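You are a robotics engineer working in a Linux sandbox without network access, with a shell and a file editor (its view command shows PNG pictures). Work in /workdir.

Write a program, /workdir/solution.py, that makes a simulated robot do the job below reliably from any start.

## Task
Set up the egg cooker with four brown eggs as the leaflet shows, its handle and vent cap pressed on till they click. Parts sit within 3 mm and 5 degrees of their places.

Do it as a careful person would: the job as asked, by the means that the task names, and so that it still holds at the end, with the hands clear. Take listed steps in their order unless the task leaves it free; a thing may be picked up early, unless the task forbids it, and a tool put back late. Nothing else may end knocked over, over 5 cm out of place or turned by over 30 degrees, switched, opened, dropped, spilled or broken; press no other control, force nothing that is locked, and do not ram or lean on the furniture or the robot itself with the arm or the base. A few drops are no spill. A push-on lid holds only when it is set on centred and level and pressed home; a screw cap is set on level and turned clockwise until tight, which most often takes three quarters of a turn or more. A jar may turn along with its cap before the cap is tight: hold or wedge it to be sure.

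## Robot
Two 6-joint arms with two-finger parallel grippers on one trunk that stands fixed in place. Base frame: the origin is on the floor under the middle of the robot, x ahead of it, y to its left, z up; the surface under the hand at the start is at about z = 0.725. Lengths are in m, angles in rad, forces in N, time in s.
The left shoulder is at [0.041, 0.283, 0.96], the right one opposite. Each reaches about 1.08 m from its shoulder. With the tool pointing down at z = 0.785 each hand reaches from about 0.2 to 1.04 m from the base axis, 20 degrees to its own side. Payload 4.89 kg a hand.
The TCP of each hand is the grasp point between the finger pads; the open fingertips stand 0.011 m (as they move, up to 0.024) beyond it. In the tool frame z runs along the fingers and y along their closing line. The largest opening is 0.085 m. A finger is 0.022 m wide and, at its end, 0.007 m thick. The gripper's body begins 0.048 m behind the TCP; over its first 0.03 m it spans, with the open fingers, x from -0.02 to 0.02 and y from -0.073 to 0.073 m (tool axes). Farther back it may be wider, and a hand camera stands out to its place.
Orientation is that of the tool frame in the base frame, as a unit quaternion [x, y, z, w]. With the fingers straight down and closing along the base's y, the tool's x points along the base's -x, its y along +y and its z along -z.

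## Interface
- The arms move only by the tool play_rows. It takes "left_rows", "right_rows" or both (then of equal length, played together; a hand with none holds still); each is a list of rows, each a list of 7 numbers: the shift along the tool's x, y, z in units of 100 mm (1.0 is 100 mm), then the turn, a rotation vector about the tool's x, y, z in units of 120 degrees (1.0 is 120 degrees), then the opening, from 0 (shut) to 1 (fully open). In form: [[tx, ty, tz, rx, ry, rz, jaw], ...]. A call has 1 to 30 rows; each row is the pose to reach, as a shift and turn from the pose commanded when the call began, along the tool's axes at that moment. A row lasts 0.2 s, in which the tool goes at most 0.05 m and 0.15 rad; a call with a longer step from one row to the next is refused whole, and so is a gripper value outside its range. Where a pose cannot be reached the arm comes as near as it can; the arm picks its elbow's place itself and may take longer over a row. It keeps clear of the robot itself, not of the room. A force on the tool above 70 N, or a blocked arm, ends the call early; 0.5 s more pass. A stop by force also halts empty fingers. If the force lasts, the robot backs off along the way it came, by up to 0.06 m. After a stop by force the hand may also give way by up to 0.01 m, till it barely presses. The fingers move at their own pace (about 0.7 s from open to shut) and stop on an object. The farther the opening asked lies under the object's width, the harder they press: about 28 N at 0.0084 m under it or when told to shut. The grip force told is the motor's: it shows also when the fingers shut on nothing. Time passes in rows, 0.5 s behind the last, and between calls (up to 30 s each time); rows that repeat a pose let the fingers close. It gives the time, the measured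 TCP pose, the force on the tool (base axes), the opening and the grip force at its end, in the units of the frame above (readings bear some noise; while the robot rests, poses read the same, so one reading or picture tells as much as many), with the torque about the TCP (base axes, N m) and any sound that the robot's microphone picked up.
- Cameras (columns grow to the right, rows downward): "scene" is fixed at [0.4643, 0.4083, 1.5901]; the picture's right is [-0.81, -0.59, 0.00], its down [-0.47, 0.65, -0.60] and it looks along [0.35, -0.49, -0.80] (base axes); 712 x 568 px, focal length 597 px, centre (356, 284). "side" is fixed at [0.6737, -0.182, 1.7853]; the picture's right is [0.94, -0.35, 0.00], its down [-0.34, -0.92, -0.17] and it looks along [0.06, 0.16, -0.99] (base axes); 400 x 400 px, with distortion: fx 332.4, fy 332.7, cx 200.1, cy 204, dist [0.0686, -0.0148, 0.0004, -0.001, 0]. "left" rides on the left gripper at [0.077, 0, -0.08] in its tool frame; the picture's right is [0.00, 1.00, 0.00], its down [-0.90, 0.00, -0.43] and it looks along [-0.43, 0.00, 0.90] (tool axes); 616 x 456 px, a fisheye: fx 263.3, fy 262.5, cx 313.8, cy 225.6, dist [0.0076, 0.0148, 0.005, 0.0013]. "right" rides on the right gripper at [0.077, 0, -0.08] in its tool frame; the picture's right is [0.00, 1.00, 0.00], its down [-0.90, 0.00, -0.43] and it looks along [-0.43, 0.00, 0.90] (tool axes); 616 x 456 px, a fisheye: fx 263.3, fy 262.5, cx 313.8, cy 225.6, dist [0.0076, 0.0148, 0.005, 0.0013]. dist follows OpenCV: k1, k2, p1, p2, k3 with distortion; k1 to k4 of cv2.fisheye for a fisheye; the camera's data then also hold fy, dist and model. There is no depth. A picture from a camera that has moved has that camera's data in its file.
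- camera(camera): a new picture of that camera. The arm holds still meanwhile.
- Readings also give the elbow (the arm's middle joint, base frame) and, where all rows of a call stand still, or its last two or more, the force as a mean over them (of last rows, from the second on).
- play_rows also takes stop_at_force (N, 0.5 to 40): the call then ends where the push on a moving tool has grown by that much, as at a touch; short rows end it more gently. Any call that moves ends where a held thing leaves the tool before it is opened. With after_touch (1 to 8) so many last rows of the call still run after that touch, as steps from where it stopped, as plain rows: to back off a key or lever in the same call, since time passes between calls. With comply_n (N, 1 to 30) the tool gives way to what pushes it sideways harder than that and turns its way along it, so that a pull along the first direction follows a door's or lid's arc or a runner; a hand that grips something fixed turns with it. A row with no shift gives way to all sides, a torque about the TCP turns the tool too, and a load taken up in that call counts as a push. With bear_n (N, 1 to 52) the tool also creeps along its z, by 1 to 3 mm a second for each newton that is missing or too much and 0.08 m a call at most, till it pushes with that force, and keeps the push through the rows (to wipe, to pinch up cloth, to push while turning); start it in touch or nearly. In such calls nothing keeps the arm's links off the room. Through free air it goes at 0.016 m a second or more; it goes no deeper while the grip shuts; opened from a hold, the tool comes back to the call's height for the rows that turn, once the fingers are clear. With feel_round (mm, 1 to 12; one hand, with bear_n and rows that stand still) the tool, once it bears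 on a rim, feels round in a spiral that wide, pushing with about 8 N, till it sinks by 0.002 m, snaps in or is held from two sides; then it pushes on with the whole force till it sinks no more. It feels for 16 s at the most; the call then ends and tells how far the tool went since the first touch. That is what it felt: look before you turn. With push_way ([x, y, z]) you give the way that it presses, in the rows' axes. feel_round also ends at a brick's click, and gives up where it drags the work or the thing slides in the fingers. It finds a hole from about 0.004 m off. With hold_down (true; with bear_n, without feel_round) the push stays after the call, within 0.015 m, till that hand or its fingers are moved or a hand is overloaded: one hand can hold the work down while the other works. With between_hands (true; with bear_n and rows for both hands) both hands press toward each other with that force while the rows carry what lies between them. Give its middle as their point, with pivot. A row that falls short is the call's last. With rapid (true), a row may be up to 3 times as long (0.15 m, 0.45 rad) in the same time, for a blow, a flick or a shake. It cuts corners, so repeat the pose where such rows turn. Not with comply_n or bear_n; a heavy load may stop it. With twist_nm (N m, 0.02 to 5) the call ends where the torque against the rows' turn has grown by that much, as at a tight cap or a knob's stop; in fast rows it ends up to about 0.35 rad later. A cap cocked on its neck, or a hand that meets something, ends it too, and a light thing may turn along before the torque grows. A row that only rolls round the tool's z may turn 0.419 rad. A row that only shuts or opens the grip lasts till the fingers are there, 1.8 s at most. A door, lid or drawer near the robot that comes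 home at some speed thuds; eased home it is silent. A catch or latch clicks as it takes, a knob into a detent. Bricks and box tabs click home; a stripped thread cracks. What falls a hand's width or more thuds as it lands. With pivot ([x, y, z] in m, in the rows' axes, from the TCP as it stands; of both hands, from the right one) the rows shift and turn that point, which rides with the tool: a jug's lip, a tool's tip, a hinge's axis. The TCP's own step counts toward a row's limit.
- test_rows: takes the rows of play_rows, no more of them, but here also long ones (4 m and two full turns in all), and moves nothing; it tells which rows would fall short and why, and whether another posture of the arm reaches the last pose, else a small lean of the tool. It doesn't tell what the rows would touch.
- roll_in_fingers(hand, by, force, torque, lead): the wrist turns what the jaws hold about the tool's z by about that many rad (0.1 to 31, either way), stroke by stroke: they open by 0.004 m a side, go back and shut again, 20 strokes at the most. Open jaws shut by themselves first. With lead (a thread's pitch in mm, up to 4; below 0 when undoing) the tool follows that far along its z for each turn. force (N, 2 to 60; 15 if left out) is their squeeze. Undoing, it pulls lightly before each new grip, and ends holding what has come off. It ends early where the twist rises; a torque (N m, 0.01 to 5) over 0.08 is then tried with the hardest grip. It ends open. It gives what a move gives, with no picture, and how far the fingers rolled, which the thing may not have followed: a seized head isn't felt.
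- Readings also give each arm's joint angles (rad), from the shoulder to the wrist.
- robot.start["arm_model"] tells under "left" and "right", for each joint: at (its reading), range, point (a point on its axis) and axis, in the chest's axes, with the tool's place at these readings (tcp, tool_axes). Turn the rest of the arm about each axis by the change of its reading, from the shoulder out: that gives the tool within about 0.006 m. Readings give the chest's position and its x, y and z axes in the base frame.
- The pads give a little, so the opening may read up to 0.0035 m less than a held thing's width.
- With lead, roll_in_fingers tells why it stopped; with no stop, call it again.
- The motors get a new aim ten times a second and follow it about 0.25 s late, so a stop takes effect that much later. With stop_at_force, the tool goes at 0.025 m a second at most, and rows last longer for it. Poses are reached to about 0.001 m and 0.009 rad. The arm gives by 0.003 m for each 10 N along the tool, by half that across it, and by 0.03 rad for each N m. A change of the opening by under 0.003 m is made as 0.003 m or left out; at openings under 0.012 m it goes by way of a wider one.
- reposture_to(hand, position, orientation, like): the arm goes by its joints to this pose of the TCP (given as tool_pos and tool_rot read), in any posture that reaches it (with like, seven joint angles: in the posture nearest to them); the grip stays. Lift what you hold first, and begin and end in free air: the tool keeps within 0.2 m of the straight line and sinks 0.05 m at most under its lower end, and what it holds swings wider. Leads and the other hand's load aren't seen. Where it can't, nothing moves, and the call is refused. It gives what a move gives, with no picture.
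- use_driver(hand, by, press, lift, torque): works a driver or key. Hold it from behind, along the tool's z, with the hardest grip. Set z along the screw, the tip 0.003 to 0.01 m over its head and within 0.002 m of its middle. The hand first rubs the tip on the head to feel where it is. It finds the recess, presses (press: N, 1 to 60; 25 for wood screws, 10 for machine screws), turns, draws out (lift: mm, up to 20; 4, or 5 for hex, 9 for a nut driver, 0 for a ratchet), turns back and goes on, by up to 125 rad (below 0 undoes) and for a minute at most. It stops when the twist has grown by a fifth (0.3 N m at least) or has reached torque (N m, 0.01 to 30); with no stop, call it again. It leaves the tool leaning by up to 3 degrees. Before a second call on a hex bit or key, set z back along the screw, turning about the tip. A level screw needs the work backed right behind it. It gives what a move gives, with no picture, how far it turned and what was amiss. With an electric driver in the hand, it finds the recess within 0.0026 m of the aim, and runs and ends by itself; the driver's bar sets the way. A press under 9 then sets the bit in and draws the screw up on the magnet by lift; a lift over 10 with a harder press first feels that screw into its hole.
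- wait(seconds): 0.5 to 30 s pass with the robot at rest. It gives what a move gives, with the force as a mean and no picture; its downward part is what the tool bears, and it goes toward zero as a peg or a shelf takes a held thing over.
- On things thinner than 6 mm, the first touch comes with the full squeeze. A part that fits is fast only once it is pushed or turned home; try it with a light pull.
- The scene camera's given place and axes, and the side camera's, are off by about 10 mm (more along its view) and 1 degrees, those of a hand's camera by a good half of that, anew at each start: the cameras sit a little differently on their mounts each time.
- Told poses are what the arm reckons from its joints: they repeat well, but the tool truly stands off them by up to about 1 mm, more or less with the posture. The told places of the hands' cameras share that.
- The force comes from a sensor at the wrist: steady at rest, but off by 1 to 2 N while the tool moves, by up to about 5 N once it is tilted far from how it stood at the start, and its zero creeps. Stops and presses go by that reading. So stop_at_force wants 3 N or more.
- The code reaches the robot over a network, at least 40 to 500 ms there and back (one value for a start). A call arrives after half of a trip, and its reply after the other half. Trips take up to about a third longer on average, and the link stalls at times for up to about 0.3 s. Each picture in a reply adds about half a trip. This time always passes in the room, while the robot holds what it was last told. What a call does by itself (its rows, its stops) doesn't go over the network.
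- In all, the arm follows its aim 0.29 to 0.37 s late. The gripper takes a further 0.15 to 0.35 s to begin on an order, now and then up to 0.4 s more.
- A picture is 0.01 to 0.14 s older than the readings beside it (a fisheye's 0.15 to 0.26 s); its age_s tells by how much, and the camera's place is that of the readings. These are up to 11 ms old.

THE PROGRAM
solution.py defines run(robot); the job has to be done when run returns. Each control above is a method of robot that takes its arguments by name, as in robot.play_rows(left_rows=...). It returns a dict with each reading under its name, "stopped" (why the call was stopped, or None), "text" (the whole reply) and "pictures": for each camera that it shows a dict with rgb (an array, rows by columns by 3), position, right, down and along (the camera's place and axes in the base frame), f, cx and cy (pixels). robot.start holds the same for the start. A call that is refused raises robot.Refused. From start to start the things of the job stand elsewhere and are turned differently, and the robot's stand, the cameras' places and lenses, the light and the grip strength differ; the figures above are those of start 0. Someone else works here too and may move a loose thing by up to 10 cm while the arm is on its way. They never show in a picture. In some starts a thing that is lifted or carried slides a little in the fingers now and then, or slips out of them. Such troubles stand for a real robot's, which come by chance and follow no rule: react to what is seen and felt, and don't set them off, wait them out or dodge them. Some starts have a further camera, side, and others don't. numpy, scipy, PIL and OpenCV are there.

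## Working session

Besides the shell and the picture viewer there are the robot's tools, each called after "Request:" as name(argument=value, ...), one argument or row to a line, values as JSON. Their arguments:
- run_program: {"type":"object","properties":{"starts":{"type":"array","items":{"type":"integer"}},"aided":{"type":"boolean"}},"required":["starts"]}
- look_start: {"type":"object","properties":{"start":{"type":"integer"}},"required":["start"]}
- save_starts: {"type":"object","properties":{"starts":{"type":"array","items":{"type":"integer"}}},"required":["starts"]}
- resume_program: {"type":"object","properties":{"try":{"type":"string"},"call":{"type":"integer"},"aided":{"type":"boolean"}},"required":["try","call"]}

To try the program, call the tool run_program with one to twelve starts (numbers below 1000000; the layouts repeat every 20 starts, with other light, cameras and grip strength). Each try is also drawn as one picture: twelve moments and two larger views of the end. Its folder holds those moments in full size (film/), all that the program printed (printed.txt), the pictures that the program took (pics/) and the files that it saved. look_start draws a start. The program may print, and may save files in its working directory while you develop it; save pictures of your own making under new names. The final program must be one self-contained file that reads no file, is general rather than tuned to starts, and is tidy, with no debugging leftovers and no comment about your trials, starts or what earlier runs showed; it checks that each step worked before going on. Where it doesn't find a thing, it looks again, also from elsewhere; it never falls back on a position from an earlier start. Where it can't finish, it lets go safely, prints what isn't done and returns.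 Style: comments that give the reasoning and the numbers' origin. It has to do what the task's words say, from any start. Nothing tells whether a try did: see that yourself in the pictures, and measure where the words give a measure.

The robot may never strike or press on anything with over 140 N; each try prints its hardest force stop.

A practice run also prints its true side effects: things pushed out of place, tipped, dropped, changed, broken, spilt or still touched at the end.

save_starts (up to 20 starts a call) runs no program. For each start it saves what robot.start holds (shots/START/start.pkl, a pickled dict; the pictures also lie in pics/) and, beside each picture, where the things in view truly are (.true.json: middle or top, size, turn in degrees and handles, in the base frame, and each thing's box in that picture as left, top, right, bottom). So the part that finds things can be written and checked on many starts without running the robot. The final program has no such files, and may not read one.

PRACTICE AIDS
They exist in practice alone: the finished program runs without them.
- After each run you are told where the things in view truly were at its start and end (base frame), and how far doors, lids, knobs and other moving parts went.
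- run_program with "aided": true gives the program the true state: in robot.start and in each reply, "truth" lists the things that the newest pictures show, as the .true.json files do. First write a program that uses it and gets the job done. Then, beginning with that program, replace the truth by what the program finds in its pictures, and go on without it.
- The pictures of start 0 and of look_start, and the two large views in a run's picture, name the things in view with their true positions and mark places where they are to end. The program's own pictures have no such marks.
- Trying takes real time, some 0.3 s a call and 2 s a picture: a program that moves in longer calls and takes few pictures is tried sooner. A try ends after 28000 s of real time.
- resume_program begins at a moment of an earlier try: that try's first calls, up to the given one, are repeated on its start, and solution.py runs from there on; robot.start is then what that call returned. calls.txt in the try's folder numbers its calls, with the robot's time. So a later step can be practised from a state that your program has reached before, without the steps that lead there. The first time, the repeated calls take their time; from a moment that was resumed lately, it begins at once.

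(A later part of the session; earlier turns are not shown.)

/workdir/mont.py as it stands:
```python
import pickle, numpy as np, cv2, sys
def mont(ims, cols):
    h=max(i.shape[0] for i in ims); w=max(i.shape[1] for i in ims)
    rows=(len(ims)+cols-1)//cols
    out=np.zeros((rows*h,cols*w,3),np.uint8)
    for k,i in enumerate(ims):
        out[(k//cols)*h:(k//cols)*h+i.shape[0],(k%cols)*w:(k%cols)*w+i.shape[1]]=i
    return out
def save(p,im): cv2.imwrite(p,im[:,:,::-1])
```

```bash
cd /workdir; wc runs/010_start2/trace.txt; grep -v '    play' runs/010_start2/trace.txt | cut -c1-190 | head -230
```

```text
  545  8870 47935 runs/010_start2/trace.txt
   0.0 STEP put_rack (0,) call None
   6.8   look #0 call 5 left [800.3 219.4 955.4] yaw 0
   6.8     scan rack 0 [824 180]0.62 [820 226]0.17
  11.8   look #1 call 8 left [824.2 179.7 848.5] yaw 0
  15.0   look #2 call 10 left [822.1 180.2 847.5] yaw 51
  19.0   look #3 call 12 left [821.9 179.8 833.2] yaw -52
  21.8   look #4 call 14 left [822.2 179.7 817.7] yaw -0
  21.8   calib ('[-0.0 -6.6 -8.1]', '[824.6 172.0 733.0] lean[0.0 -0.0] yaw 2.0', '| err[-0.4 -0.0 -0.0] ttilt 0 tyaw 2')
  27.3   look #5 call 18 left [799.6 220.0 955.0] yaw 0
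  27.3     scan base 5 [818 184]0.19 [806 180]0.18
  32.3   look #6 call 21 left [799.5 29.6 954.5] yaw -0
  32.3     scan base 6 [850 -66]0.45 [814 150]0.19
  37.1   look #7 call 24 left [800.9 -36.2 884.6] yaw -0
  37.1     scan base 7 [851 -68]0.54 [817 134]0.22 [825 -74]0.15
  37.1     fit base [7] sup 0.76 seen 0.91 [850.8 -68.0 724.9] lean[0.0 -0.0] yaw 0.0 | err[-0.2 -1.0 -0.1] ttilt 0 tyaw -21
  44.0   look #8 call 27 left [815.9 -68.2 825.1] yaw 0
  44.0     fit base [8] sup 0.68 seen 0.60 [851.3 -67.8 725.0] lean[0.0 -0.0] yaw 0.0 | err[0.3 -0.8 0.0] ttilt 0 tyaw -21
  57.8   look #9 call 34 left [762.8 -67.4 884.7] yaw -0
  57.8     fit base [9] sup 0.95 seen 0.98 [766.8 -72.9 725.1] lean[0.0 -0.0] yaw 0.0 | err[-0.2 -0.9 0.1] ttilt 0 tyaw -25
  63.1   look #10 call 37 left [732.2 -72.7 825.0] yaw 0
  63.1     fit base [10] sup 0.71 seen 0.59 [767.2 -72.8 725.1] lean[0.0 -0.0] yaw 0.0 | err[0.2 -0.8 0.1] ttilt 0 tyaw -25
  73.8   look #11 call 44 left [759.9 -73.2 884.5] yaw 0
  73.8     fit base [11] sup 0.92 seen 0.99 [765.0 -73.2 725.1] lean[0.0 -0.0] yaw 0.0 | err[-0.0 -0.2 0.1] ttilt 0 tyaw -26
  77.1   look #12 call 47 left [645.5 -73.1 874.7] yaw 0
  77.1   button -29.1 | err[-0.0 -0.2 0.1] ttilt 0 tyaw -26
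  84.3   look #13 call 50 left [825.0 171.3 800.6] yaw 2
  84.3     dots 13 14 [824.7 172.0 733.1] lean[0.0 -0.0] yaw 2.0 | err[-0.3 0.0 0.1] ttilt 0 tyaw 2
  87.3   look #14 call 52 left [825.0 171.2 764.0] yaw 2
  87.3     dots 14 10 [824.8 171.9 733.2] lean[0.0 -0.0] yaw 2.0 | err[-0.2 -0.1 0.2] ttilt 0 tyaw 2
  96.2   look #15 call 57 left [765.4 -73.2 838.8] yaw -29
  96.2     dots 15 7 [765.1 -73.2 808.1] lean[-0.2 0.5] yaw -29.1 | err[0.1 -0.1 0.1] ttilt 0 tyaw -29
  96.2   HOLD rack  [0.3 -0.1 30.7] lean[0.3 0.3] yaw 179.8 | err[0.1 -0.1 0.1] ttilt 0 tyaw -29
  96.2     fit base [15] sup 1.00 seen 0.48 [765.1 -72.8 725.3] lean[0.0 -0.0] yaw 0.0 | err[0.1 0.2 0.3] ttilt 0 tyaw -26
  98.3   look #16 call 59 left [765.3 -72.9 824.1] yaw -29
  98.3     dots 16 7 [765.1 -73.0 793.4] lean[-0.5 0.6] yaw -29.1 | err[-0.0 0.2 0.4] ttilt 0 tyaw -29
  98.3   HOLD rack  [0.3 -0.1 30.7] lean[0.6 0.2] yaw 179.8 | err[-0.0 0.2 0.4] ttilt 0 tyaw -29
  98.3     fit base [16] sup 1.00 seen 0.56 [765.2 -72.9 725.4] lean[0.0 -0.0] yaw -0.0 | err[0.2 0.1 0.4] ttilt 0 tyaw -26
 103.0   look #17 call 62 left [765.6 -73.0 806.0] yaw -29
 103.0     dots 17 7 [765.2 -72.9 775.5] lean[0.0 -0.0] yaw -29.1 | err[0.2 0.1 0.5] ttilt 0 tyaw -29
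 103.0   HOLD rack  [0.5 -0.2 30.5] lean[-0.2 0.1] yaw 179.8 | err[0.2 0.1 0.5] ttilt 0 tyaw -29
 103.0   DOWN rack off [0.0 -0.1 0.2] F [-0.3 -0.1 1.1]
 109.2   look #18 call 66 left [765.7 -72.2 895.1] yaw -0
 109.2     dots 18 16 [765.1 -72.7 775.1] lean[0.3 0.0] yaw -29.1 | err[0.1 0.3 0.1] ttilt 0 tyaw -29
 109.2     fit base [18] sup 1.00 seen 1.00 [765.2 -72.7 725.3] lean[0.0 -0.0] yaw -0.0 | err[0.2 0.3 0.3] ttilt 0 tyaw -26
 109.2   RACKERR [0.1 0.1 0.3 0.0]
 109.2 STEP put_handle (0,) call 66
 118.7   look #19 call 71 right [765.1 -73.7 884.6] yaw -0
 118.7     fit base [19] sup 0.76 seen 1.00 [762.8 -66.6 725.1] lean[0.0 0.0] yaw 0.0 | err[-2.2 6.4 0.1] ttilt 0 tyaw -26
 118.7   look #20 call 72 right [765.1 -73.7 884.6] yaw -0
 122.0   look #21 call 74 right [762.4 -66.7 890.1] yaw 52
 126.0   look #22 call 76 right [762.3 -67.2 875.4] yaw -52
 128.8   look #23 call 78 right [762.3 -66.6 860.2] yaw -0
 128.8   calib ('[-2.5 -7.1 -0.3]', '[765.6 -74.2 775.1] lean[0.3 0.0] yaw -28.9', '| err[0.6 -1.2 0.1] ttilt 0 tyaw -29')
 130.8   look #24 call 80 right [763.1 -66.5 894.5] yaw -0
 130.8     dots 24 16 [765.2 -74.3 775.0] lean[0.5 0.1] yaw -28.8 | err[0.3 -1.3 -0.0] ttilt 0 tyaw -29
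 130.8     fit base [24] sup 1.00 seen 1.00 [765.2 -74.3 724.8] lean[0.0 0.0] yaw 0.0 | err[0.2 -1.3 -0.2] ttilt 0 tyaw -26
 134.5   look #25 call 83 right [800.5 -220.1 954.7] yaw 0
 134.5     scan handle 25 [669 -248]0.37 [713 -190]0.30 [759 -190]0.27 [745 -190]0.26 [687 -74]0.24
 140.1   look #26 call 86 right [669.3 -248.0 858.9] yaw -46
 142.7   look #27 call 88 right [669.2 -247.9 858.9] yaw -0
 142.7     scan handle 27 [669 -246]0.55 [681 -262]0.03
 142.7     fit handle [27] sup 0.87 seen 0.78 [668.8 -246.3 736.0] lean[-0.0 0.0] yaw -0.0 | err[-0.2 -1.3 1.0] ttilt 0 tyaw -1
 142.7     fit handle [26, 27] sup 0.84 seen 0.78 [669.2 -246.4 735.5] lean[-0.0 0.2] yaw 0.0 | err[0.2 -1.3 0.5] ttilt 0 tyaw -1
 144.8   look #28 call 90 right [668.8 -245.7 845.4] yaw -0
 144.8     fit handle [28] sup 0.89 seen 0.78 [669.1 -246.1 735.5] lean[-0.0 0.2] yaw 0.0 | err[0.1 -1.0 0.5] ttilt 0 tyaw -1
 147.8   look #29 call 92 right [669.2 -245.7 809.6] yaw -0
 147.8     fit handle [29] sup 0.90 seen 0.79 [669.7 -246.0 735.5] lean[-0.0 0.2] yaw 0.0 | err[0.6 -0.9 0.5] ttilt 0 tyaw -1
 156.9   look #30 call 97 right [764.8 -72.9 917.9] yaw 0
 156.9     fit handle [30] sup 0.84 seen 0.57 [764.3 -73.3 843.8] lean[0.7 0.9] yaw 0.6 | err[0.8 -0.8 -0.2] ttilt 1 tyaw -1
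 156.9   HOLD handle  [0.5 -0.4 74.1] lean[-0.8 0.9] yaw 179.8 | err[0.8 -0.8 -0.2] ttilt 1 tyaw -1
 156.9     dots 30 15 [765.1 -74.1 774.8] lean[0.3 0.2] yaw -28.9 | err[0.2 -1.0 -0.2] ttilt 0 tyaw -29
 160.0   look #31 call 99 right [765.8 -73.5 877.5] yaw 0
 160.0     fit handle [31] sup 0.90 seen 0.58 [765.1 -74.2 803.3] lean[1.0 1.2] yaw 0.6 | err[0.7 -1.5 0.3] ttilt 1 tyaw -1
 160.0   HOLD handle  [0.8 -0.6 74.2] lean[-1.0 1.1] yaw 179.8 | err[0.7 -1.5 0.3] ttilt 1 tyaw -1
 160.0     dots 31 13 [765.4 -74.0 775.1] lean[0.6 -0.1] yaw -28.8 | err[0.6 -1.0 0.1] ttilt 0 tyaw -29
 164.0   look #32 call 102 right [765.0 -74.4 864.9] yaw -0
 164.0     fit handle [32] sup 0.92 seen 0.57 [766.2 -73.7 790.6] lean[-0.4 0.1] yaw 0.3 | err[0.9 -1.6 0.6] ttilt 1 tyaw -1
 164.0   HOLD handle  [0.1 -0.5 74.3] lean[-0.6 1.1] yaw 179.8 | err[0.9 -1.6 0.6] ttilt 1 tyaw -1
 164.0   DOWN handle off [0.6 0.4 1.5] F [-0.1 -0.2 2.0]
 173.9   look #33 call 108 right [764.9 -74.1 894.9] yaw -0
 173.9     dots 33 16 [765.6 -73.9 775.0] lean[0.3 0.1] yaw -28.9 | err[0.7 -0.9 -0.0] ttilt 0 tyaw -29
 173.9     fit base [33] sup 0.99 seen 1.00 [765.6 -74.1 724.7] lean[0.0 0.0] yaw 0.0 | err[0.6 -1.1 -0.3] ttilt 0 tyaw -26
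 173.9 STEP put_egg (0, 0) call 108
 183.4   look #34 call 113 left [765.8 -74.0 895.3] yaw -0
 183.4     dots 34 16 [765.1 -72.6 775.2] lean[0.2 0.0] yaw -29.1 | err[0.1 0.4 0.2] ttilt 0 tyaw -29
 183.4     fit base [34] sup 1.00 seen 1.00 [765.1 -72.8 725.1] lean[0.0 0.0] yaw 0.0 | err[0.1 0.2 0.1] ttilt 0 tyaw -26
 187.7   look #35 call 116 left [800.5 220.2 954.4] yaw -0
 187.7     scan egg 35 [704 214]0.78 [708 140]0.74 [634 138]0.50 [630 212]0.49 [678 60]0.27
 194.7   look #36 call 119 left [703.9 213.7 832.0] yaw 46
 197.3   look #37 call 121 left [704.0 213.7 832.1] yaw 0
 197.3     scan egg 37 [706 214]0.79
 197.3     fit egg [37] sup 0.96 seen 1.00 [705.8 215.1 738.8] lean[0.0 -0.0] yaw 0.0 | err[0.8 0.1 0.4] ttilt 0 tyaw 2
 197.3     fit egg [36, 37] sup 0.97 seen 1.00 [704.6 214.3 739.1] lean[1.6 1.3] yaw -0.0 | err[0.4 -0.0 0.7] ttilt 0 tyaw 2
 199.4   look #38 call 123 left [705.9 215.7 819.0] yaw 0
 199.4     fit egg [38] sup 0.96 seen 1.00 [704.4 214.2 739.1] lean[1.6 1.3] yaw -0.0 | err[0.2 -0.1 0.7] ttilt 0 tyaw 2
 202.4   look #39 call 125 left [705.4 215.0 782.8] yaw 0
 202.4     fit egg [39] sup 0.88 seen 1.00 [704.5 214.2 738.9] lean[1.6 1.3] yaw -0.0 | err[0.3 -0.2 0.5] ttilt 0 tyaw 2
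 212.9   look #40 call 130 left [778.8 -115.5 907.4] yaw -74
 212.9     fit egg [40] sup 0.94 seen 0.73 [778.3 -115.3 861.8] lean[1.9 -3.1] yaw -73.8 | err[0.3 -1.9 -0.6] ttilt 0 tyaw -72
 212.9   HOLD egg  [0.3 -0.6 45.5] lean[-3.5 1.2] yaw -180.0 | err[0.3 -1.9 -0.6] ttilt 0 tyaw -72
 212.9     dots 40 15 [765.5 -72.1 775.4] lean[0.1 -0.4] yaw -28.9 | err[0.5 0.8 0.4] ttilt 0 tyaw -29
 217.0   look #41 call 132 left [778.1 -114.4 840.6] yaw -74
 217.0     fit egg [41] sup 0.76 seen 0.73 [777.8 -114.3 794.7] lean[1.9 -3.7] yaw -73.8 | err[0.7 -2.1 -0.8] ttilt 0 tyaw -72
 217.0   HOLD egg  [0.2 -0.5 45.9] lean[-4.1 1.1] yaw -180.0 | err[0.7 -2.1 -0.8] ttilt 0 tyaw -72
 217.0     dots 41 15 [765.4 -73.1 775.2] lean[-0.1 -0.2] yaw -29.0 | err[0.4 -0.1 0.2] ttilt 0 tyaw -29
 221.3   look #42 call 135 left [777.0 -112.6 824.8] yaw -74
 221.3     fit egg [42] sup 0.66 seen 0.73 [777.8 -114.3 779.1] lean[0.4 -1.6] yaw -73.7 | err[-0.0 -1.1 -1.3] ttilt 4 tyaw -72
 221.3   HOLD egg  [1.4 -0.7 45.7] lean[-5.6 1.1] yaw -180.0 | err[-0.0 -1.1 -1.3] ttilt 4 tyaw -72
 221.3   DOWN egg off [0.0 1.5 -1.5] F [-0.1 -0.1 0.5]
 229.1   look #43 call 141 left [771.5 -80.4 892.9] yaw -82
 229.1     dots 43 16 [765.2 -71.3 775.0] lean[-0.1 -0.3] yaw -28.8 | err[0.2 -0.3 0.0] ttilt 0 tyaw -29
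 234.4   look #44 call 144 left [742.0 -120.2 892.4] yaw 8
 234.4     dots 44 11 [765.3 -71.6 774.7] lean[0.4 -0.4] yaw -28.6 | err[0.3 -0.7 -0.3] ttilt 0 tyaw -29
 234.4     fit egg [43, 44] sup 0.94 seen 0.80 [778.4 -115.2 780.5] lean[-1.6 2.6] yaw 0.0 | err[-0.4 0.1 0.1] ttilt 5 tyaw -72
 234.4   EGG 0 tilt 3.1 | err[-0.4 0.1 0.1] ttilt 5 tyaw -72
 234.4 STEP put_egg (0, 1) call 144
 239.1   look #45 call 147 left [703.8 214.1 924.9] yaw 0
 239.1     scan egg 45 [708 140]0.77 [630 212]0.76 [634 138]0.75 [696 218]0.29 [804 302]0.24
 245.9   look #46 call 150 left [707.8 139.9 832.4] yaw 46
 248.4   look #47 call 152 left [707.8 139.9 832.4] yaw -0
 248.4     scan egg 47 [708 140]0.79
 248.4     fit egg [47] sup 0.88 seen 1.00 [708.1 140.2 739.1] lean[0.0 0.0] yaw -0.0 | err[0.1 0.2 0.7] ttilt 0 tyaw 2
 248.4     fit egg [46, 47] sup 0.91 seen 1.00 [707.6 139.2 739.0] lean[1.0 1.7] yaw -0.0 | err[0.1 0.1 0.6] ttilt 0 tyaw 2
 250.6   look #48 call 154 left [707.9 139.8 818.6] yaw -0
 250.6     fit egg [48] sup 0.97 seen 1.00 [707.6 139.1 739.0] lean[1.0 1.7] yaw -0.0 | err[0.1 -0.1 0.6] ttilt 0 tyaw 2
 253.7   look #49 call 156 left [707.9 139.8 782.6] yaw -0
 253.7     fit egg [49] sup 0.96 seen 1.00 [708.0 139.1 738.8] lean[1.0 1.7] yaw -0.0 | err[0.5 -0.1 0.4] ttilt 0 tyaw 2
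 263.3   look #50 call 161 left [807.8 -59.1 906.6] yaw 16
 263.3     fit egg [50] sup 0.79 seen 0.73 [808.0 -59.7 861.2] lean[2.3 2.0] yaw 16.5 | err[1.2 0.3 -0.3] ttilt 1 tyaw 18
 263.3   HOLD egg  [-0.3 -0.8 45.4] lean[-2.4 1.4] yaw -180.0 | err[1.2 0.3 -0.3] ttilt 1 tyaw 18
 263.3     dots 50 15 [764.9 -71.6 775.2] lean[0.4 -0.1] yaw -28.7 | err[-0.0 -0.6 0.2] ttilt 0 tyaw -29
 267.5   look #51 call 163 left [806.4 -59.3 839.3] yaw 16
 267.5     fit egg [51] sup 0.73 seen 0.73 [806.0 -60.0 793.9] lean[3.5 2.2] yaw 16.5 | err[1.8 0.1 -0.6] ttilt 1 tyaw 18
 267.5   HOLD egg  [0.3 -0.7 45.4] lean[-3.7 1.4] yaw -180.0 | err[1.8 0.1 -0.6] ttilt 1 tyaw 18
 267.5     dots 51 15 [765.7 -71.4 775.2] lean[0.2 0.0] yaw -28.7 | err[0.7 -0.4 0.2] ttilt 0 tyaw -29
 271.9   look #52 call 166 left [807.9 -59.1 825.1] yaw 16
 271.9     fit egg [52] sup 0.60 seen 0.72 [807.9 -59.9 779.4] lean[4.3 2.5] yaw 16.4 | err[2.1 0.3 -1.1] ttilt 0 tyaw 18
 271.9     fit egg [52] sup 0.58 seen 0.73 [808.0 -59.9 779.6] lean[3.8 2.2] yaw 16.5 | err[1.9 0.2 -0.9] ttilt 0 tyaw 18
 271.9     fit egg [52] sup 0.61 seen 0.73 [807.3 -60.1 779.0] lean[6.1 3.2] yaw 16.4 | err[2.4 0.4 -1.6] ttilt 0 tyaw 18
 271.9     fit egg [52] sup 0.48 seen 0.72 [804.7 -61.2 781.4] lean[6.0 3.0] yaw 16.5 | err[-0.3 -0.7 0.8] ttilt 0 tyaw 18
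 271.9     fit egg [52] sup 0.60 seen 0.72 [807.5 -60.1 778.9] lean[6.0 3.2] yaw 16.4 | err[2.4 0.5 -1.7] ttilt 0 tyaw 18
 271.9   HOLD egg KEPT [0.3 -0.7 45.4] lean[-3.7 1.4] yaw -180.0 | err[1.4 0.3 -0.8] ttilt 0 tyaw 18
 271.9   DOWN egg off [-0.4 -0.8 -1.0] F [-0.2 -0.2 0.9]
 280.9   look #53 call 172 left [780.1 -37.8 892.9] yaw -37
 280.9     dots 53 14 [765.2 -71.4 775.0] lean[0.2 -0.2] yaw -28.7 | err[0.2 -0.4 0.0] ttilt 0 tyaw -29
 286.1   look #54 call 175 left [774.2 -77.5 892.7] yaw 53
 286.1     dots 54 10 [765.4 -71.6 775.2] lean[-0.3 -0.4] yaw -28.8 | err[0.3 -0.6 0.2] ttilt 0 tyaw -29
 286.1     fit egg [53, 54] sup 0.89 seen 0.79 [807.7 -58.7 780.8] lean[0.9 -1.2] yaw 0.0 | err[0.2 -0.3 0.4] ttilt 0 tyaw 18
 286.1   EGG 1 tilt 1.5 | err[0.2 -0.3 0.4] ttilt 0 tyaw 18
 286.1 STEP put_egg (0, 2) call 175
 290.3   look #55 call 178 left [708.0 138.5 925.5] yaw -0
 290.3     scan egg 55 [630 212]0.79 [634 136]0.64 [838 -92]0.33 [702 138]0.27 [666 54]0.23
 297.2   look #56 call 181 left [629.9 212.3 832.7] yaw 46
 299.8   look #57 call 183 left [629.9 212.3 832.2] yaw -0
 299.8     scan egg 57 [632 212]0.76
 299.8     fit egg [57] sup 0.86 seen 1.00 [630.9 212.3 739.0] lean[0.0 0.0] yaw -0.0 | err[-0.1 -0.7 0.6] ttilt 0 tyaw 2
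 299.8     fit egg [56, 57] sup 0.91 seen 1.00 [628.7 212.0 738.8] lean[3.7 0.5] yaw -0.0 | err[-0.5 -0.8 0.4] ttilt 0 tyaw 2
 301.9   look #58 call 185 left [633.9 212.5 818.7] yaw -0
 301.9     fit egg [58] sup 0.97 seen 1.00 [628.7 212.2 738.9] lean[3.7 0.5] yaw -0.0 | err[-0.5 -0.5 0.4] ttilt 0 tyaw 2
 304.9   look #59 call 187 left [631.1 212.7 782.5] yaw -0
 304.9     fit egg [59] sup 0.93 seen 1.00 [629.0 212.2 738.8] lean[3.7 0.5] yaw -0.0 | err[-0.1 -0.5 0.4] ttilt 0 tyaw 2
 315.2   look #60 call 192 left [721.8 -84.6 905.6] yaw 16
 315.2     fit egg [60] sup 0.95 seen 0.72 [723.6 -83.7 861.0] lean[-0.7 -1.0] yaw 16.6 | err[1.2 -0.2 -0.5] ttilt 4 tyaw 19
 315.2   HOLD egg  [-1.9 0.0 44.6] lean[0.9 -0.4] yaw 179.9 | err[1.2 -0.2 -0.5] ttilt 4 tyaw 19
 315.2     dots 60 7 [765.1 -71.5 775.0] lean[-0.0 0.0] yaw -28.7 | err[0.1 -0.5 -0.0] ttilt 0 tyaw -29
 319.4   look #61 call 194 left [721.3 -84.5 838.2] yaw 16
 319.4     fit egg [61] sup 0.97 seen 0.72 [722.7 -83.9 793.7] lean[-0.1 -0.5] yaw 16.6 | err[0.6 -0.1 0.3] ttilt 4 tyaw 19
 319.4   HOLD egg  [-1.5 0.2 44.5] lean[0.2 -0.5] yaw 179.9 | err[0.6 -0.1 0.3] ttilt 4 tyaw 19
 319.4     dots 61 None None 
 323.6   look #62 call 197 left [721.4 -84.3 824.5] yaw 16
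 323.6     fit egg [62] sup 0.99 seen 0.73 [723.9 -83.3 780.0] lean[-2.4 -1.2] yaw 16.6 | err[0.7 0.1 -0.4] ttilt 4 tyaw 19
 323.6   HOLD egg  [-2.7 0.3 44.5] lean[2.7 -0.5] yaw 179.9 | err[0.7 0.1 -0.4] ttilt 4 tyaw 19
 323.6   DOWN egg off [1.5 0.7 -0.4] F [0.3 -0.5 0.7]
 332.4   look #63 call 203 left [693.8 -62.7 892.8] yaw -37
 332.4     dots 63 6 [765.0 -71.5 775.1] lean[-0.0 -0.0] yaw -28.9 | err[-0.0 -0.5 0.1] ttilt 0 tyaw -29
 337.5   look #64 call 206 left [701.9 -112.1 892.7] yaw 53
 337.5     dots 64 8 [765.2 -71.6 774.7] lean[0.0 0.0] yaw -28.6 | err[0.2 -0.6 -0.3] ttilt 0 tyaw -29
 337.5     fit egg [63, 64] sup 0.91 seen 0.85 [723.2 -83.6 780.4] lean[-2.2 -1.6] yaw -0.0 | err[0.1 -0.3 -0.1] ttilt 4 tyaw 19
 337.5   EGG 2 tilt 2.7 | err[0.1 -0.3 -0.1] ttilt 4 tyaw 19
 337.5 STEP put_egg (0, 3) call 206
 342.2   look #65 call 209 left [628.3 212.7 924.9] yaw 0
 342.2     scan egg 65 [632 138]0.73 [690 148]0.32 [648 60]0.26 [716 300]0.24 [692 218]0.23
 349.2   look #66 call 212 left [632.7 138.5 832.6] yaw 46
 351.8   look #67 call 214 left [632.7 138.5 832.7] yaw 0
 351.8     scan egg 67 [634 136]0.71
 351.8     fit egg [67] sup 0.90 seen 1.00 [633.3 137.4 739.2] lean[0.0 0.0] yaw -0.0 | err[0.3 -0.6 0.8] ttilt 0 tyaw 2
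 351.8     fit egg [66, 67] sup 0.94 seen 1.00 [632.2 136.8 739.2] lean[1.9 0.9] yaw -0.0 | err[0.1 -0.7 0.8] ttilt 0 tyaw 2
 353.9   look #68 call 216 left [632.6 137.3 818.7] yaw 0
 353.9     fit egg [68] sup 0.94 seen 1.00 [631.9 136.6 739.3] lean[1.9 0.9] yaw -0.0 | err[-0.2 -0.9 0.8] ttilt 0 tyaw 2
 357.0   look #69 call 218 left [632.8 137.2 783.1] yaw 0
 357.0     fit egg [69] sup 0.94 seen 1.00 [632.8 136.8 739.1] lean[1.9 0.9] yaw -0.0 | err[0.7 -0.7 0.7] ttilt 0 tyaw 2
 366.8   look #70 call 223 left [752.1 -29.3 906.8] yaw -74
 366.8     fit egg [70] sup 0.83 seen 0.73 [751.8 -29.0 862.4] lean[1.6 -2.3] yaw -73.9 | err[0.6 -1.1 1.0] ttilt 0 tyaw -72
 366.8   HOLD egg  [0.3 -0.1 44.4] lean[-2.5 0.8] yaw -179.9 | err[0.6 -1.1 1.0] ttilt 0 tyaw -72
 366.8     dots 70 8 [765.3 -71.5 775.1] lean[-0.0 0.0] yaw -28.8 | err[0.3 -0.5 0.1] ttilt 0 tyaw -29
 371.0   look #71 call 225 left [752.2 -27.9 838.1] yaw -74
 371.0     fit egg [71] sup 0.94 seen 0.72 [751.6 -27.5 793.2] lean[1.7 -2.9] yaw -73.9 | err[0.5 -0.9 -0.2] ttilt 0 tyaw -72
 371.0   HOLD egg  [0.5 -0.3 44.9] lean[-3.2 0.7] yaw -179.9 | err[0.5 -0.9 -0.2] ttilt 0 tyaw -72
 371.0     dots 71 None None 
 375.2   look #72 call 228 left [752.9 -28.3 824.8] yaw -74
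 375.2     fit egg [72] sup 0.90 seen 0.72 [752.4 -27.9 780.2] lean[1.5 -2.4] yaw -73.9 | err[0.1 -0.0 -0.2] ttilt 0 tyaw -72
 375.2   HOLD egg  [0.5 -0.3 44.6] lean[-2.6 0.7] yaw -179.9 | err[0.1 -0.0 -0.2] ttilt 0 tyaw -72
 375.2   DOWN egg off [-0.5 0.8 -0.3] F [-0.5 0.1 0.4]
 382.9   look #73 call 234 left [747.7 5.7 893.0] yaw -82
 382.9     dots 73 7 [765.3 -71.4 775.1] lean[0.0 -0.0] yaw -28.9 | err[0.3 -0.4 0.1] ttilt 0 tyaw -29
 387.9   look #74 call 237 left [718.1 -33.9 892.8] yaw 8
 387.9     dots 74 7 [765.2 -71.7 774.9] lean[0.0 -0.0] yaw -28.8 | err[0.2 -0.7 -0.1] ttilt 0 tyaw -29
 387.9     fit egg [73, 74] sup 0.97 seen 0.84 [752.1 -28.4 780.7] lean[1.8 -1.5] yaw 0.0 | err[0.0 -0.1 0.2] ttilt 0 tyaw -72
 387.9   EGG 3 tilt 2.4 | err[0.0 -0.1 0.2] ttilt 0 tyaw -72
 387.9 STEP put_lid (0,) call 237
 397.3   look #75 call 242 right [765.8 -73.5 895.0] yaw 0
 397.3     dots 75 8 [765.8 -72.8 775.1] lean[0.0 0.0] yaw -28.7 | err[0.8 -1.8 0.1] ttilt 0 tyaw -29
 397.3     fit base [75] sup 0.94 seen 1.00 [765.6 -74.3 724.9] lean[0.0 0.0] yaw 0.0 | err[0.6 -1.3 -0.1] ttilt 0 tyaw -26
 401.0   look #76 call 245 right [800.2 -220.1 955.2] yaw 0
 401.0     scan lid 76 [823 -309]0.48 [773 -77]0.29 [773 -55]0.27 [755 -71]0.27 [753 -89]0.25
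 406.2   look #77 call 248 right [822.4 -309.3 898.9] yaw -46
 408.8   look #78 call 250 right [822.9 -309.4 899.1] yaw -0
 408.8     scan lid 78 [823 -309]0.48
 408.8     fit lid [78] sup 0.79 seen 0.98 [823.0 -309.8 733.3] lean[0.0 -0.0] yaw -0.0 | err[0.0 -1.8 0.3] ttilt 0 tyaw -1
 408.8     fit lid [77, 78] sup 0.79 seen 0.99 [822.9 -310.0 733.3] lean[0.1 0.1] yaw -0.0 | err[-0.0 -1.9 0.3] ttilt 0 tyaw -1
 411.0   look #79 call 252 right [823.1 -310.3 885.2] yaw -0
 411.0     fit lid [79] sup 0.84 seen 0.89 [823.1 -310.2 733.4] lean[0.1 0.1] yaw -0.0 | err[0.1 -2.0 0.4] ttilt 0 tyaw -1
 414.0   look #80 call 254 right [823.2 -310.0 849.9] yaw -0
 414.0     fit lid [80] sup 0.80 seen 0.86 [823.1 -309.8 733.4] lean[0.1 0.1] yaw -0.0 | err[0.2 -1.7 0.4] ttilt 0 tyaw -1
 424.1   look #81 call 259 right [764.9 -73.3 980.4] yaw 0
 424.1     fit lid [81] sup 0.77 seen 0.74 [763.5 -75.1 865.7] lean[0.3 1.3] yaw 0.6 | err[-0.2 -1.9 1.7] ttilt 0 tyaw -1
 424.1   HOLD lid  [1.3 -1.8 114.7] lean[-0.3 1.3] yaw 179.8 | err[-0.2 -1.9 1.7] ttilt 0 tyaw -1
 424.1     fit base [81] sup 0.94 seen 1.00 [764.9 -74.4 724.9] lean[0.0 0.0] yaw 0.0 | err[-0.1 -1.4 -0.1] ttilt 0 tyaw -26
 428.4   look #82 call 261 right [764.8 -75.3 908.3] yaw 0
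 428.4     fit lid [82] sup 0.75 seen 0.74 [763.4 -74.4 793.6] lean[0.4 -0.1] yaw 0.6 | err[-0.3 -1.5 1.6] ttilt 1 tyaw -1
```

View /workdir/runs/010_start2/film.png

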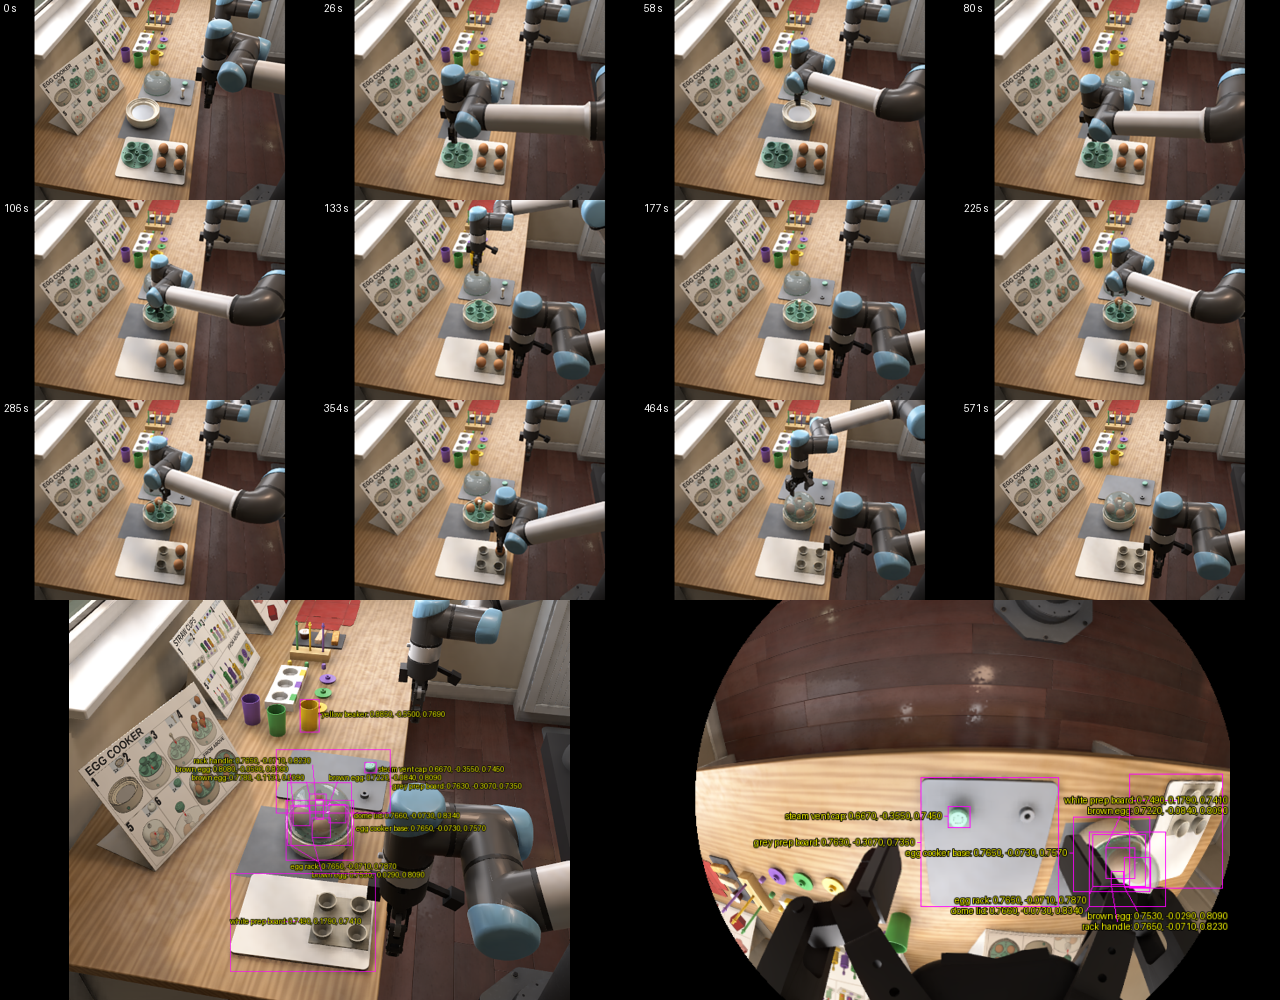

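```bash
cd /workdir; grep -v '    play' runs/010_start2/trace.txt | cut -c1-170 | sed -n 231,262p; echo; grep -E 'PRINT|button|EGG|DOWN|RACKERR|STEP|END|HOLD egg' runs/010_start3/trace.txt | cut -c1-150; cat dev.py; cat shapes.py | head -40
```

```text
 428.4   HOLD lid  [1.9 -1.1 114.7] lean[-0.6 0.9] yaw 179.8 | err[-0.3 -1.5 1.6] ttilt 1 tyaw -1
 428.4     fit base [82] sup 0.73 seen 0.86 [765.3 -74.2 724.9] lean[0.0 0.0] yaw 0.0 | err[0.3 -1.2 -0.1] ttilt 0 tyaw -26
 432.3   look #83 call 264 right [766.9 -73.2 897.2] yaw 0
 432.3     fit lid [83] sup 0.76 seen 0.73 [764.2 -72.3 782.9] lean[0.9 -0.2] yaw 0.6 | err[-0.9 -0.5 1.8] ttilt 0 tyaw -1
 432.3   HOLD lid  [2.5 0.7 114.4] lean[-0.9 -0.1] yaw 179.8 | err[-0.9 -0.5 1.8] ttilt 0 tyaw -1
 432.3   DOWN lid off [-1.2 1.9 2.0] F [-0.2 -0.9 1.8]
 438.1   look #84 call 268 right [764.1 -72.3 926.7] yaw -46
 440.7   look #85 call 270 right [764.3 -72.1 926.8] yaw -0
 440.7     fit base [85] sup 0.78 seen 1.00 [765.3 -74.1 725.0] lean[0.0 0.0] yaw -0.0 | err[0.3 -1.1 -0.0] ttilt 0 tyaw -26
 440.7     fit lid [84, 85] sup 0.75 seen 0.93 [764.1 -70.9 781.5] lean[1.4 -1.1] yaw 0.5 | err[-0.6 0.0 0.5] ttilt 0 tyaw -1
 440.7 PRINT lid onto the base: the lid doesn't sit in the base
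 442.6 STEP put_lid (1,) call 271
 445.0   look #86 call 273 right [764.6 -73.9 894.9] yaw -0
 445.0     dots 86 None None 
 446.9   look #87 call 275 right [765.1 -74.4 884.7] yaw -0
 446.9     fit base [87] sup 0.76 seen 1.00 [765.3 -73.9 725.0] lean[0.0 0.0] yaw -0.0 | err[0.3 -0.9 0.0] ttilt 0 tyaw -26
 448.7   look #88 call 277 right [765.2 -74.4 895.2] yaw -0
 448.7     dots 88 None None 
 450.4   look #89 call 279 right [764.3 -72.5 925.1] yaw -0
 450.4     scan lid 89 [675 -246]0.27 [795 -70]0.26 [767 -72]0.24 [763 -84]0.24 [761 -62]0.23
 455.4   look #90 call 282 right [800.2 -220.1 954.3] yaw 0
 455.4     scan lid 90 [765 -39]0.29 [783 -23]0.29 [793 -41]0.27 [783 -65]0.25 [755 -73]0.25
 460.2   look #91 call 285 right [800.3 -29.7 955.1] yaw 0
 460.2     scan lid 91 [767 -75]0.31 [781 -89]0.30 [685 -243]0.27 [663 135]0.25 [717 137]0.24
 466.2   look #92 call 288 right [767.3 -74.7 898.4] yaw -46
 468.8   look #93 call 290 right [767.3 -74.7 899.2] yaw -0
 468.8     scan lid 93 [761 -79]0.24 [779 -71]0.19
 468.8     fit lid [93] sup 0.56 seen 0.99 [761.1 -78.4 736.0] lean[-0.0 -0.0] yaw -0.0 | err[-4.9 -6.4 -45.0] ttilt 0 tyaw -1
 468.8     fit lid [93] sup 0.45 seen 0.96 [780.1 -69.7 734.3] lean[-0.0 0.0] yaw -0.0 | err[14.1 2.3 -46.7] ttilt 0 tyaw -1
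 471.6   look #94 call 292 right [781.5 -89.0 898.8] yaw -46
 474.3   look #95 call 294 right [781.5 -88.9 899.1] yaw -0
 474.3     scan lid 95 [767 -75]0.17 [795 -97]0.13

   0.0 STEP put_rack (0,) call None
  52.4   button 10.0 | err[0.3 -0.3 -0.2] ttilt 0 tyaw 9
  66.8 PRINT rack into the base: it slipped out of the fingers
  69.6 STEP put_rack (1,) call 47
 113.2   DOWN rack off [-0.4 0.1 0.1] F [0.3 0.3 0.1]
 118.2   RACKERR [0.8 0.0 0.1 0.2]
 118.2 STEP put_handle (0,) call 83
 165.8   DOWN handle off [0.1 0.1 1.4] F [0.5 0.8 0.6]
 172.6 STEP put_egg (0, 0) call 124
 207.7   HOLD egg  [-1.7 0.1 45.1] lean[1.0 -0.5] yaw -179.9 | err[0.7 -0.1 -0.5] ttilt 4 tyaw -36
 211.5   HOLD egg KEPT [-1.7 0.1 45.1] lean[1.0 -0.5] yaw -179.9 | err[1.1 0.1 0.0] ttilt 4 tyaw -36
 215.1   HOLD egg KEPT [-1.7 0.1 45.1] lean[1.0 -0.5] yaw -179.9 | err[1.1 0.6 -0.3] ttilt 4 tyaw -36
 215.1   DOWN egg off [0.6 -0.0 -0.5] F [-0.1 0.8 1.1]
 226.8   EGG 0 tilt 3.1 | err[0.4 0.2 0.4] ttilt 5 tyaw -36
 226.8 STEP put_egg (0, 1) call 160
 252.2   HOLD egg  [-1.3 -0.0 45.3] lean[0.3 -0.3] yaw -180.0 | err[0.6 1.3 -0.3] ttilt 4 tyaw 54
 255.9   HOLD egg  [-0.8 0.1 45.2] lean[-0.3 -0.6] yaw -180.0 | err[0.7 1.2 -0.6] ttilt 4 tyaw 54
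 259.7   HOLD egg KEPT [-0.8 0.1 45.2] lean[-0.3 -0.6] yaw -180.0 | err[0.7 1.0 -0.5] ttilt 4 tyaw 54
 259.7   DOWN egg off [-0.4 0.4 -0.9] F [0.0 0.2 1.0]
 272.6   EGG 1 tilt 6.0 | err[0.3 0.0 0.1] ttilt 4 tyaw 54
 272.6 PRINT egg 2 into its cup: the egg doesn't stand upright in its cup
 273.8 STEP put_egg (1, 1) call 192
 283.9   EGG 1 tilt 4.1 | err[0.8 0.0 0.1] ttilt 4 tyaw 54
 290.5 PRINT egg 2 into its cup: the egg is no longer where it was seen
 293.8 STEP put_egg (2, 1) call 207
 304.5   EGG 1 tilt 4.3 | err[0.8 0.3 0.5] ttilt 4 tyaw 54
 317.3   HOLD egg  [0.7 -0.6 46.2] lean[-1.6 0.5] yaw -124.3 | err[0.9 1.1 0.4] ttilt 1 tyaw 53
 319.0   HOLD egg  [1.2 -0.6 46.4] lean[-2.9 0.5] yaw -124.3 | err[0.8 1.2 -0.2] ttilt 1 tyaw 53
 322.7   HOLD egg KEPT [1.2 -0.6 46.4] lean[-2.9 0.5] yaw -124.3 | err[0.9 1.2 -0.2] ttilt 1 tyaw 54
 322.7   DOWN egg off [-0.3 -1.0 -0.3] F [-0.7 0.3 1.3]
 335.6   EGG 1 tilt 2.9 | err[0.7 0.3 0.3] ttilt 1 tyaw 54
 335.6 STEP put_egg (0, 2) call 240
 361.6   HOLD egg  [-1.5 0.1 45.2] lean[1.2 -0.5] yaw 179.9 | err[0.8 0.9 0.5] ttilt 4 tyaw 54
 365.3   HOLD egg  [-1.6 0.4 44.9] lean[1.9 -1.0] yaw 179.9 | err[1.2 0.5 0.0] ttilt 4 tyaw 54
 368.8   HOLD egg  [-2.5 0.4 44.6] lean[3.8 -1.1] yaw 179.9 | err[0.3 0.3 0.2] ttilt 4 tyaw 54
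 368.8   DOWN egg off [0.8 1.6 0.2] F [0.1 0.4 0.5]
 381.5   EGG 2 tilt 4.5 | err[0.5 0.4 0.2] ttilt 5 tyaw 54
 381.5 PRINT egg 3 into its cup: the egg doesn't stand upright in its cup
 382.7 STEP put_egg (1, 2) call 272
 393.9   EGG 2 tilt 4.4 | err[0.5 0.7 0.5] ttilt 5 tyaw 54
 406.2   HOLD egg  [0.4 -0.4 45.9] lean[-1.6 0.2] yaw -124.9 | err[0.6 0.7 0.1] ttilt 0 tyaw 54
 407.9   HOLD egg  [0.5 -0.4 45.9] lean[-1.7 0.3] yaw -124.9 | err[0.7 0.8 -0.3] ttilt 0 tyaw 55
 411.6   HOLD egg  [-0.5 -0.5 45.7] lean[0.2 0.4] yaw -124.9 | err[0.7 0.6 0.1] ttilt 0 tyaw 55
 411.6   DOWN egg off [0.5 0.1 -0.0] F [-0.1 0.2 0.6]
 424.6   EGG 2 tilt 0.8 | err[0.8 0.1 0.5] ttilt 1 tyaw 55
 424.6 STEP put_egg (0, 3) call 306
 455.9   HOLD egg  [-1.7 0.0 45.2] lean[0.7 -0.4] yaw -179.9 | err[0.9 0.3 -0.6] ttilt 3 tyaw -40
 460.8   HOLD egg  [-1.1 0.3 45.1] lean[-0.3 -0.7] yaw -179.9 | err[0.9 0.3 0.0] ttilt 3 tyaw -40
 464.3   HOLD egg  [-2.3 0.0 44.8] lean[2.0 -0.6] yaw -179.9 | err[0.4 -0.2 0.1] ttilt 4 tyaw -40
 464.3   DOWN egg off [1.1 -0.9 0.0] F [0.0 0.4 0.4]
 476.1   EGG 3 tilt 3.0 | err[-0.2 -0.0 0.5] ttilt 4 tyaw -41
 476.1 STEP put_lid (0,) call 341
 536.5   DOWN lid off [-0.7 1.2 2.7] F [0.3 1.2 -2.1]
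 543.7 STEP put_cap (0,) call 391
 576.6   DOWN cap off [-0.3 0.4 -1.2] F [0.6 0.2 0.3]
 581.7 PRINT The egg cooker is set up.
 585.6 END cpu 29 calls 419
import glob,pickle,os,time,sys
for f in sorted(glob.glob('src/[ab]_*.py')): exec(compile(open(f).read(),f,'exec'))
from mont import mont,save
np.set_printoptions(precision=2,suppress=True,linewidth=200)
c,s=np.cos(np.radians(25.7)),np.sin(np.radians(25.7))
NOM=Pose([0.077,0,-0.08],np.array([[0,1,0],[-c,0,-s],[-s,0,c]]).T)
def mkview(e,mount):
    v=View(e['pic'],Pose(e['p'],camera_axes(e['pic'])@NOM.R.T),mount,e['gap']); v.e=e; return v
def tr(e,name,near=None):
    T=[t for t in e['truth'] if t['name']==name]
    if not T: return None
    near=e['p'] if near is None else near
    return min(T,key=lambda t:np.linalg.norm(np.array(t['centre'])-near))
def tpose(t):
    return Pose([*t['centre'][:2],(t['foot_top_z'][0]+t['centre'][2]-t['size'][2]/2)/2],turn(UP*np.radians(t['yaw']+90)))
def loadrun(run,verbose=False):
    L=pickle.load(open(run+'/log.pkl','rb')); f=run+'/cal.pkl'
    if os.path.exists(f) and not verbose: M={k:Pose(*v) for k,v in pickle.load(open(f,'rb')).items()}
    else:
        M={}
        for side in ('left','right'):
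            E=[e for e in L if e['tag']=='egg rack' and e['side']==side and e['p'][2]<0.9][:3]
            if len(E)<3: continue
            t=tpose(tr(E[0],'egg rack')); t.p[2]=0.733 if side=='left' else 0.775
            t0=time.time(); V=[mkview(e,NOM) for e in E]; r=calibrate(V,NOM,t)
            if r is None: print(run,side,'FAILED',[m and len(m[1]) for m in [match_dots(v,t,0.04,8) for v in V]]); continue
            M[side]=r[0]
            if verbose:
                V=[mkview(e,r[0]) for e in E]
                P=[fit_dots(v,match_dots(v,r[1],0.02,7),np.array([.01,.01,.01,.1,.1,.1])) for v in V]
                print(run[5:],side,(r[0].p-NOM.p)*1e3,Rotation.from_matrix(r[0].R@NOM.R.T).as_rotvec()/DEG,'rack',(r[1].p-t.p)*1e3,round((r[1].yaw-t.yaw)/DEG,1),'views',np.abs([(p.p-r[1].p)*1e3 for p in P]).max(0),round(max(p.tilt for p in P)/DEG,2),round(time.time()-t0,1))
        pickle.dump({k:(v.p,v.R) for k,v in M.items()},open(f,'wb'))
    return [mkview(e,M[e['side']]) for e in L if e['side'] in M]
RUNS=sorted(glob.glob('runs/00[89]*'))
from dev import *
def mk(name,pieces,solid,faint,opaque=True):
    s=Shape(name,pieces,solid,faint); s.opaque=opaque; return s
def egg(x):
    t=np.linspace(0.04,np.pi-0.04,40); u=-np.cos(t)
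    pr=np.c_[np.sin(t)*(x[0]-x[1]*u+x[3]*u*u),x[2]/2*(1+u)]
    return mk('egg',[Piece(pr,BROWNER)],pr,0.04)
egg.x=[21.4,2,57,0]
def base(x):
    wall=[(x[0],0),(x[1],20),(x[2],40),(x[3],58),(x[4],64)]
    return mk('base',[Piece(wall),Piece([(x[5],x[6])]),Piece([(x[7],64)])],wall,0.06,False)
base.x=[80,84,85.5,85.5,84.7,55.75,40,82]
def handle(x):
    knob=[(x[0],x[1]),(x[2],x[3]),(x[2],x[4]),(x[5],68)]; stem=[(x[6],12),(x[6],56)]; foot=[(x[7],10),(x[7],x[8]),(x[6],x[9])]
    return mk('handle',[Piece(knob),Piece([(x[5],68)]),Piece(stem),Piece(foot)],[(x[6],0),(x[6],9.9)]+foot+knob,0.04)
handle.x=[4.6,50,9.5,56,66,7.7,4.5,7,12,17]
def cap(x):
    head=[(x[0],10),(x[0],x[1]),(x[2],24)]
    return mk('cap',[Piece(head,GREENER),Piece([(x[2],24)],None,0.5)],[(6,0),(6,9.9)]+head,0.05)
cap.x=[16,20.5,13.2]
def lid(x):
    zs=[0,12,25,38,50,62,72,81,88]; dome=list(zip(x[:9],zs)); neck=[(x[9],90.5),(x[9],x[10])]
    return mk('lid',[Piece(dome),Piece(neck),Piece([(x[11],x[12])])],dome+neck,0.02,False)
lid.x=[79,79,78,75,69,60,50,37,20,12.3,105.5,7.5,106]
NAMES={'egg':'brown egg','base':'egg cooker base','handle':'rack handle','cap':'steam vent cap','lid':'dome lid'}
def draw(v,shape,pose,size=None,sc=3,others=(),edges=True):
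    pts,out,idx=shape.outline(v,pose,3); uv=v.project(pts)
    c=(uv.min(0)+uv.max(0))/2; h=size or (uv.max(0)-uv.min(0)).max()/2+12; sc=200/h
    M=np.array([[sc,0,200-sc*c[0]],[0,sc,200-sc*c[1]]]); im=cv2.warpAffine(v.picture['rgb'],M,(400,400),flags=cv2.INTER_CUBIC)
    f=find_edges(v,shape,pose,1,others)
    if f is not None and edges:
        for p,m,q in zip(v.project(f[0]),f[2],f[3]):
            cv2.circle(im,tuple(np.round((M@[*p,1])*8).astype(int)),8,(0,0,255) if abs(m)<1 and q>0.3 else (255,0,0),-1,cv2.LINE_AA,3)
    return im
def old(run):
    import rz
    L,X=rz.calib(run); V=[]
    for e in L:
        v=mkview(e,NOM); v.camera=Pose(e['c']['position'],camera_axes(e['c'])); V.append(v)
    return V
```

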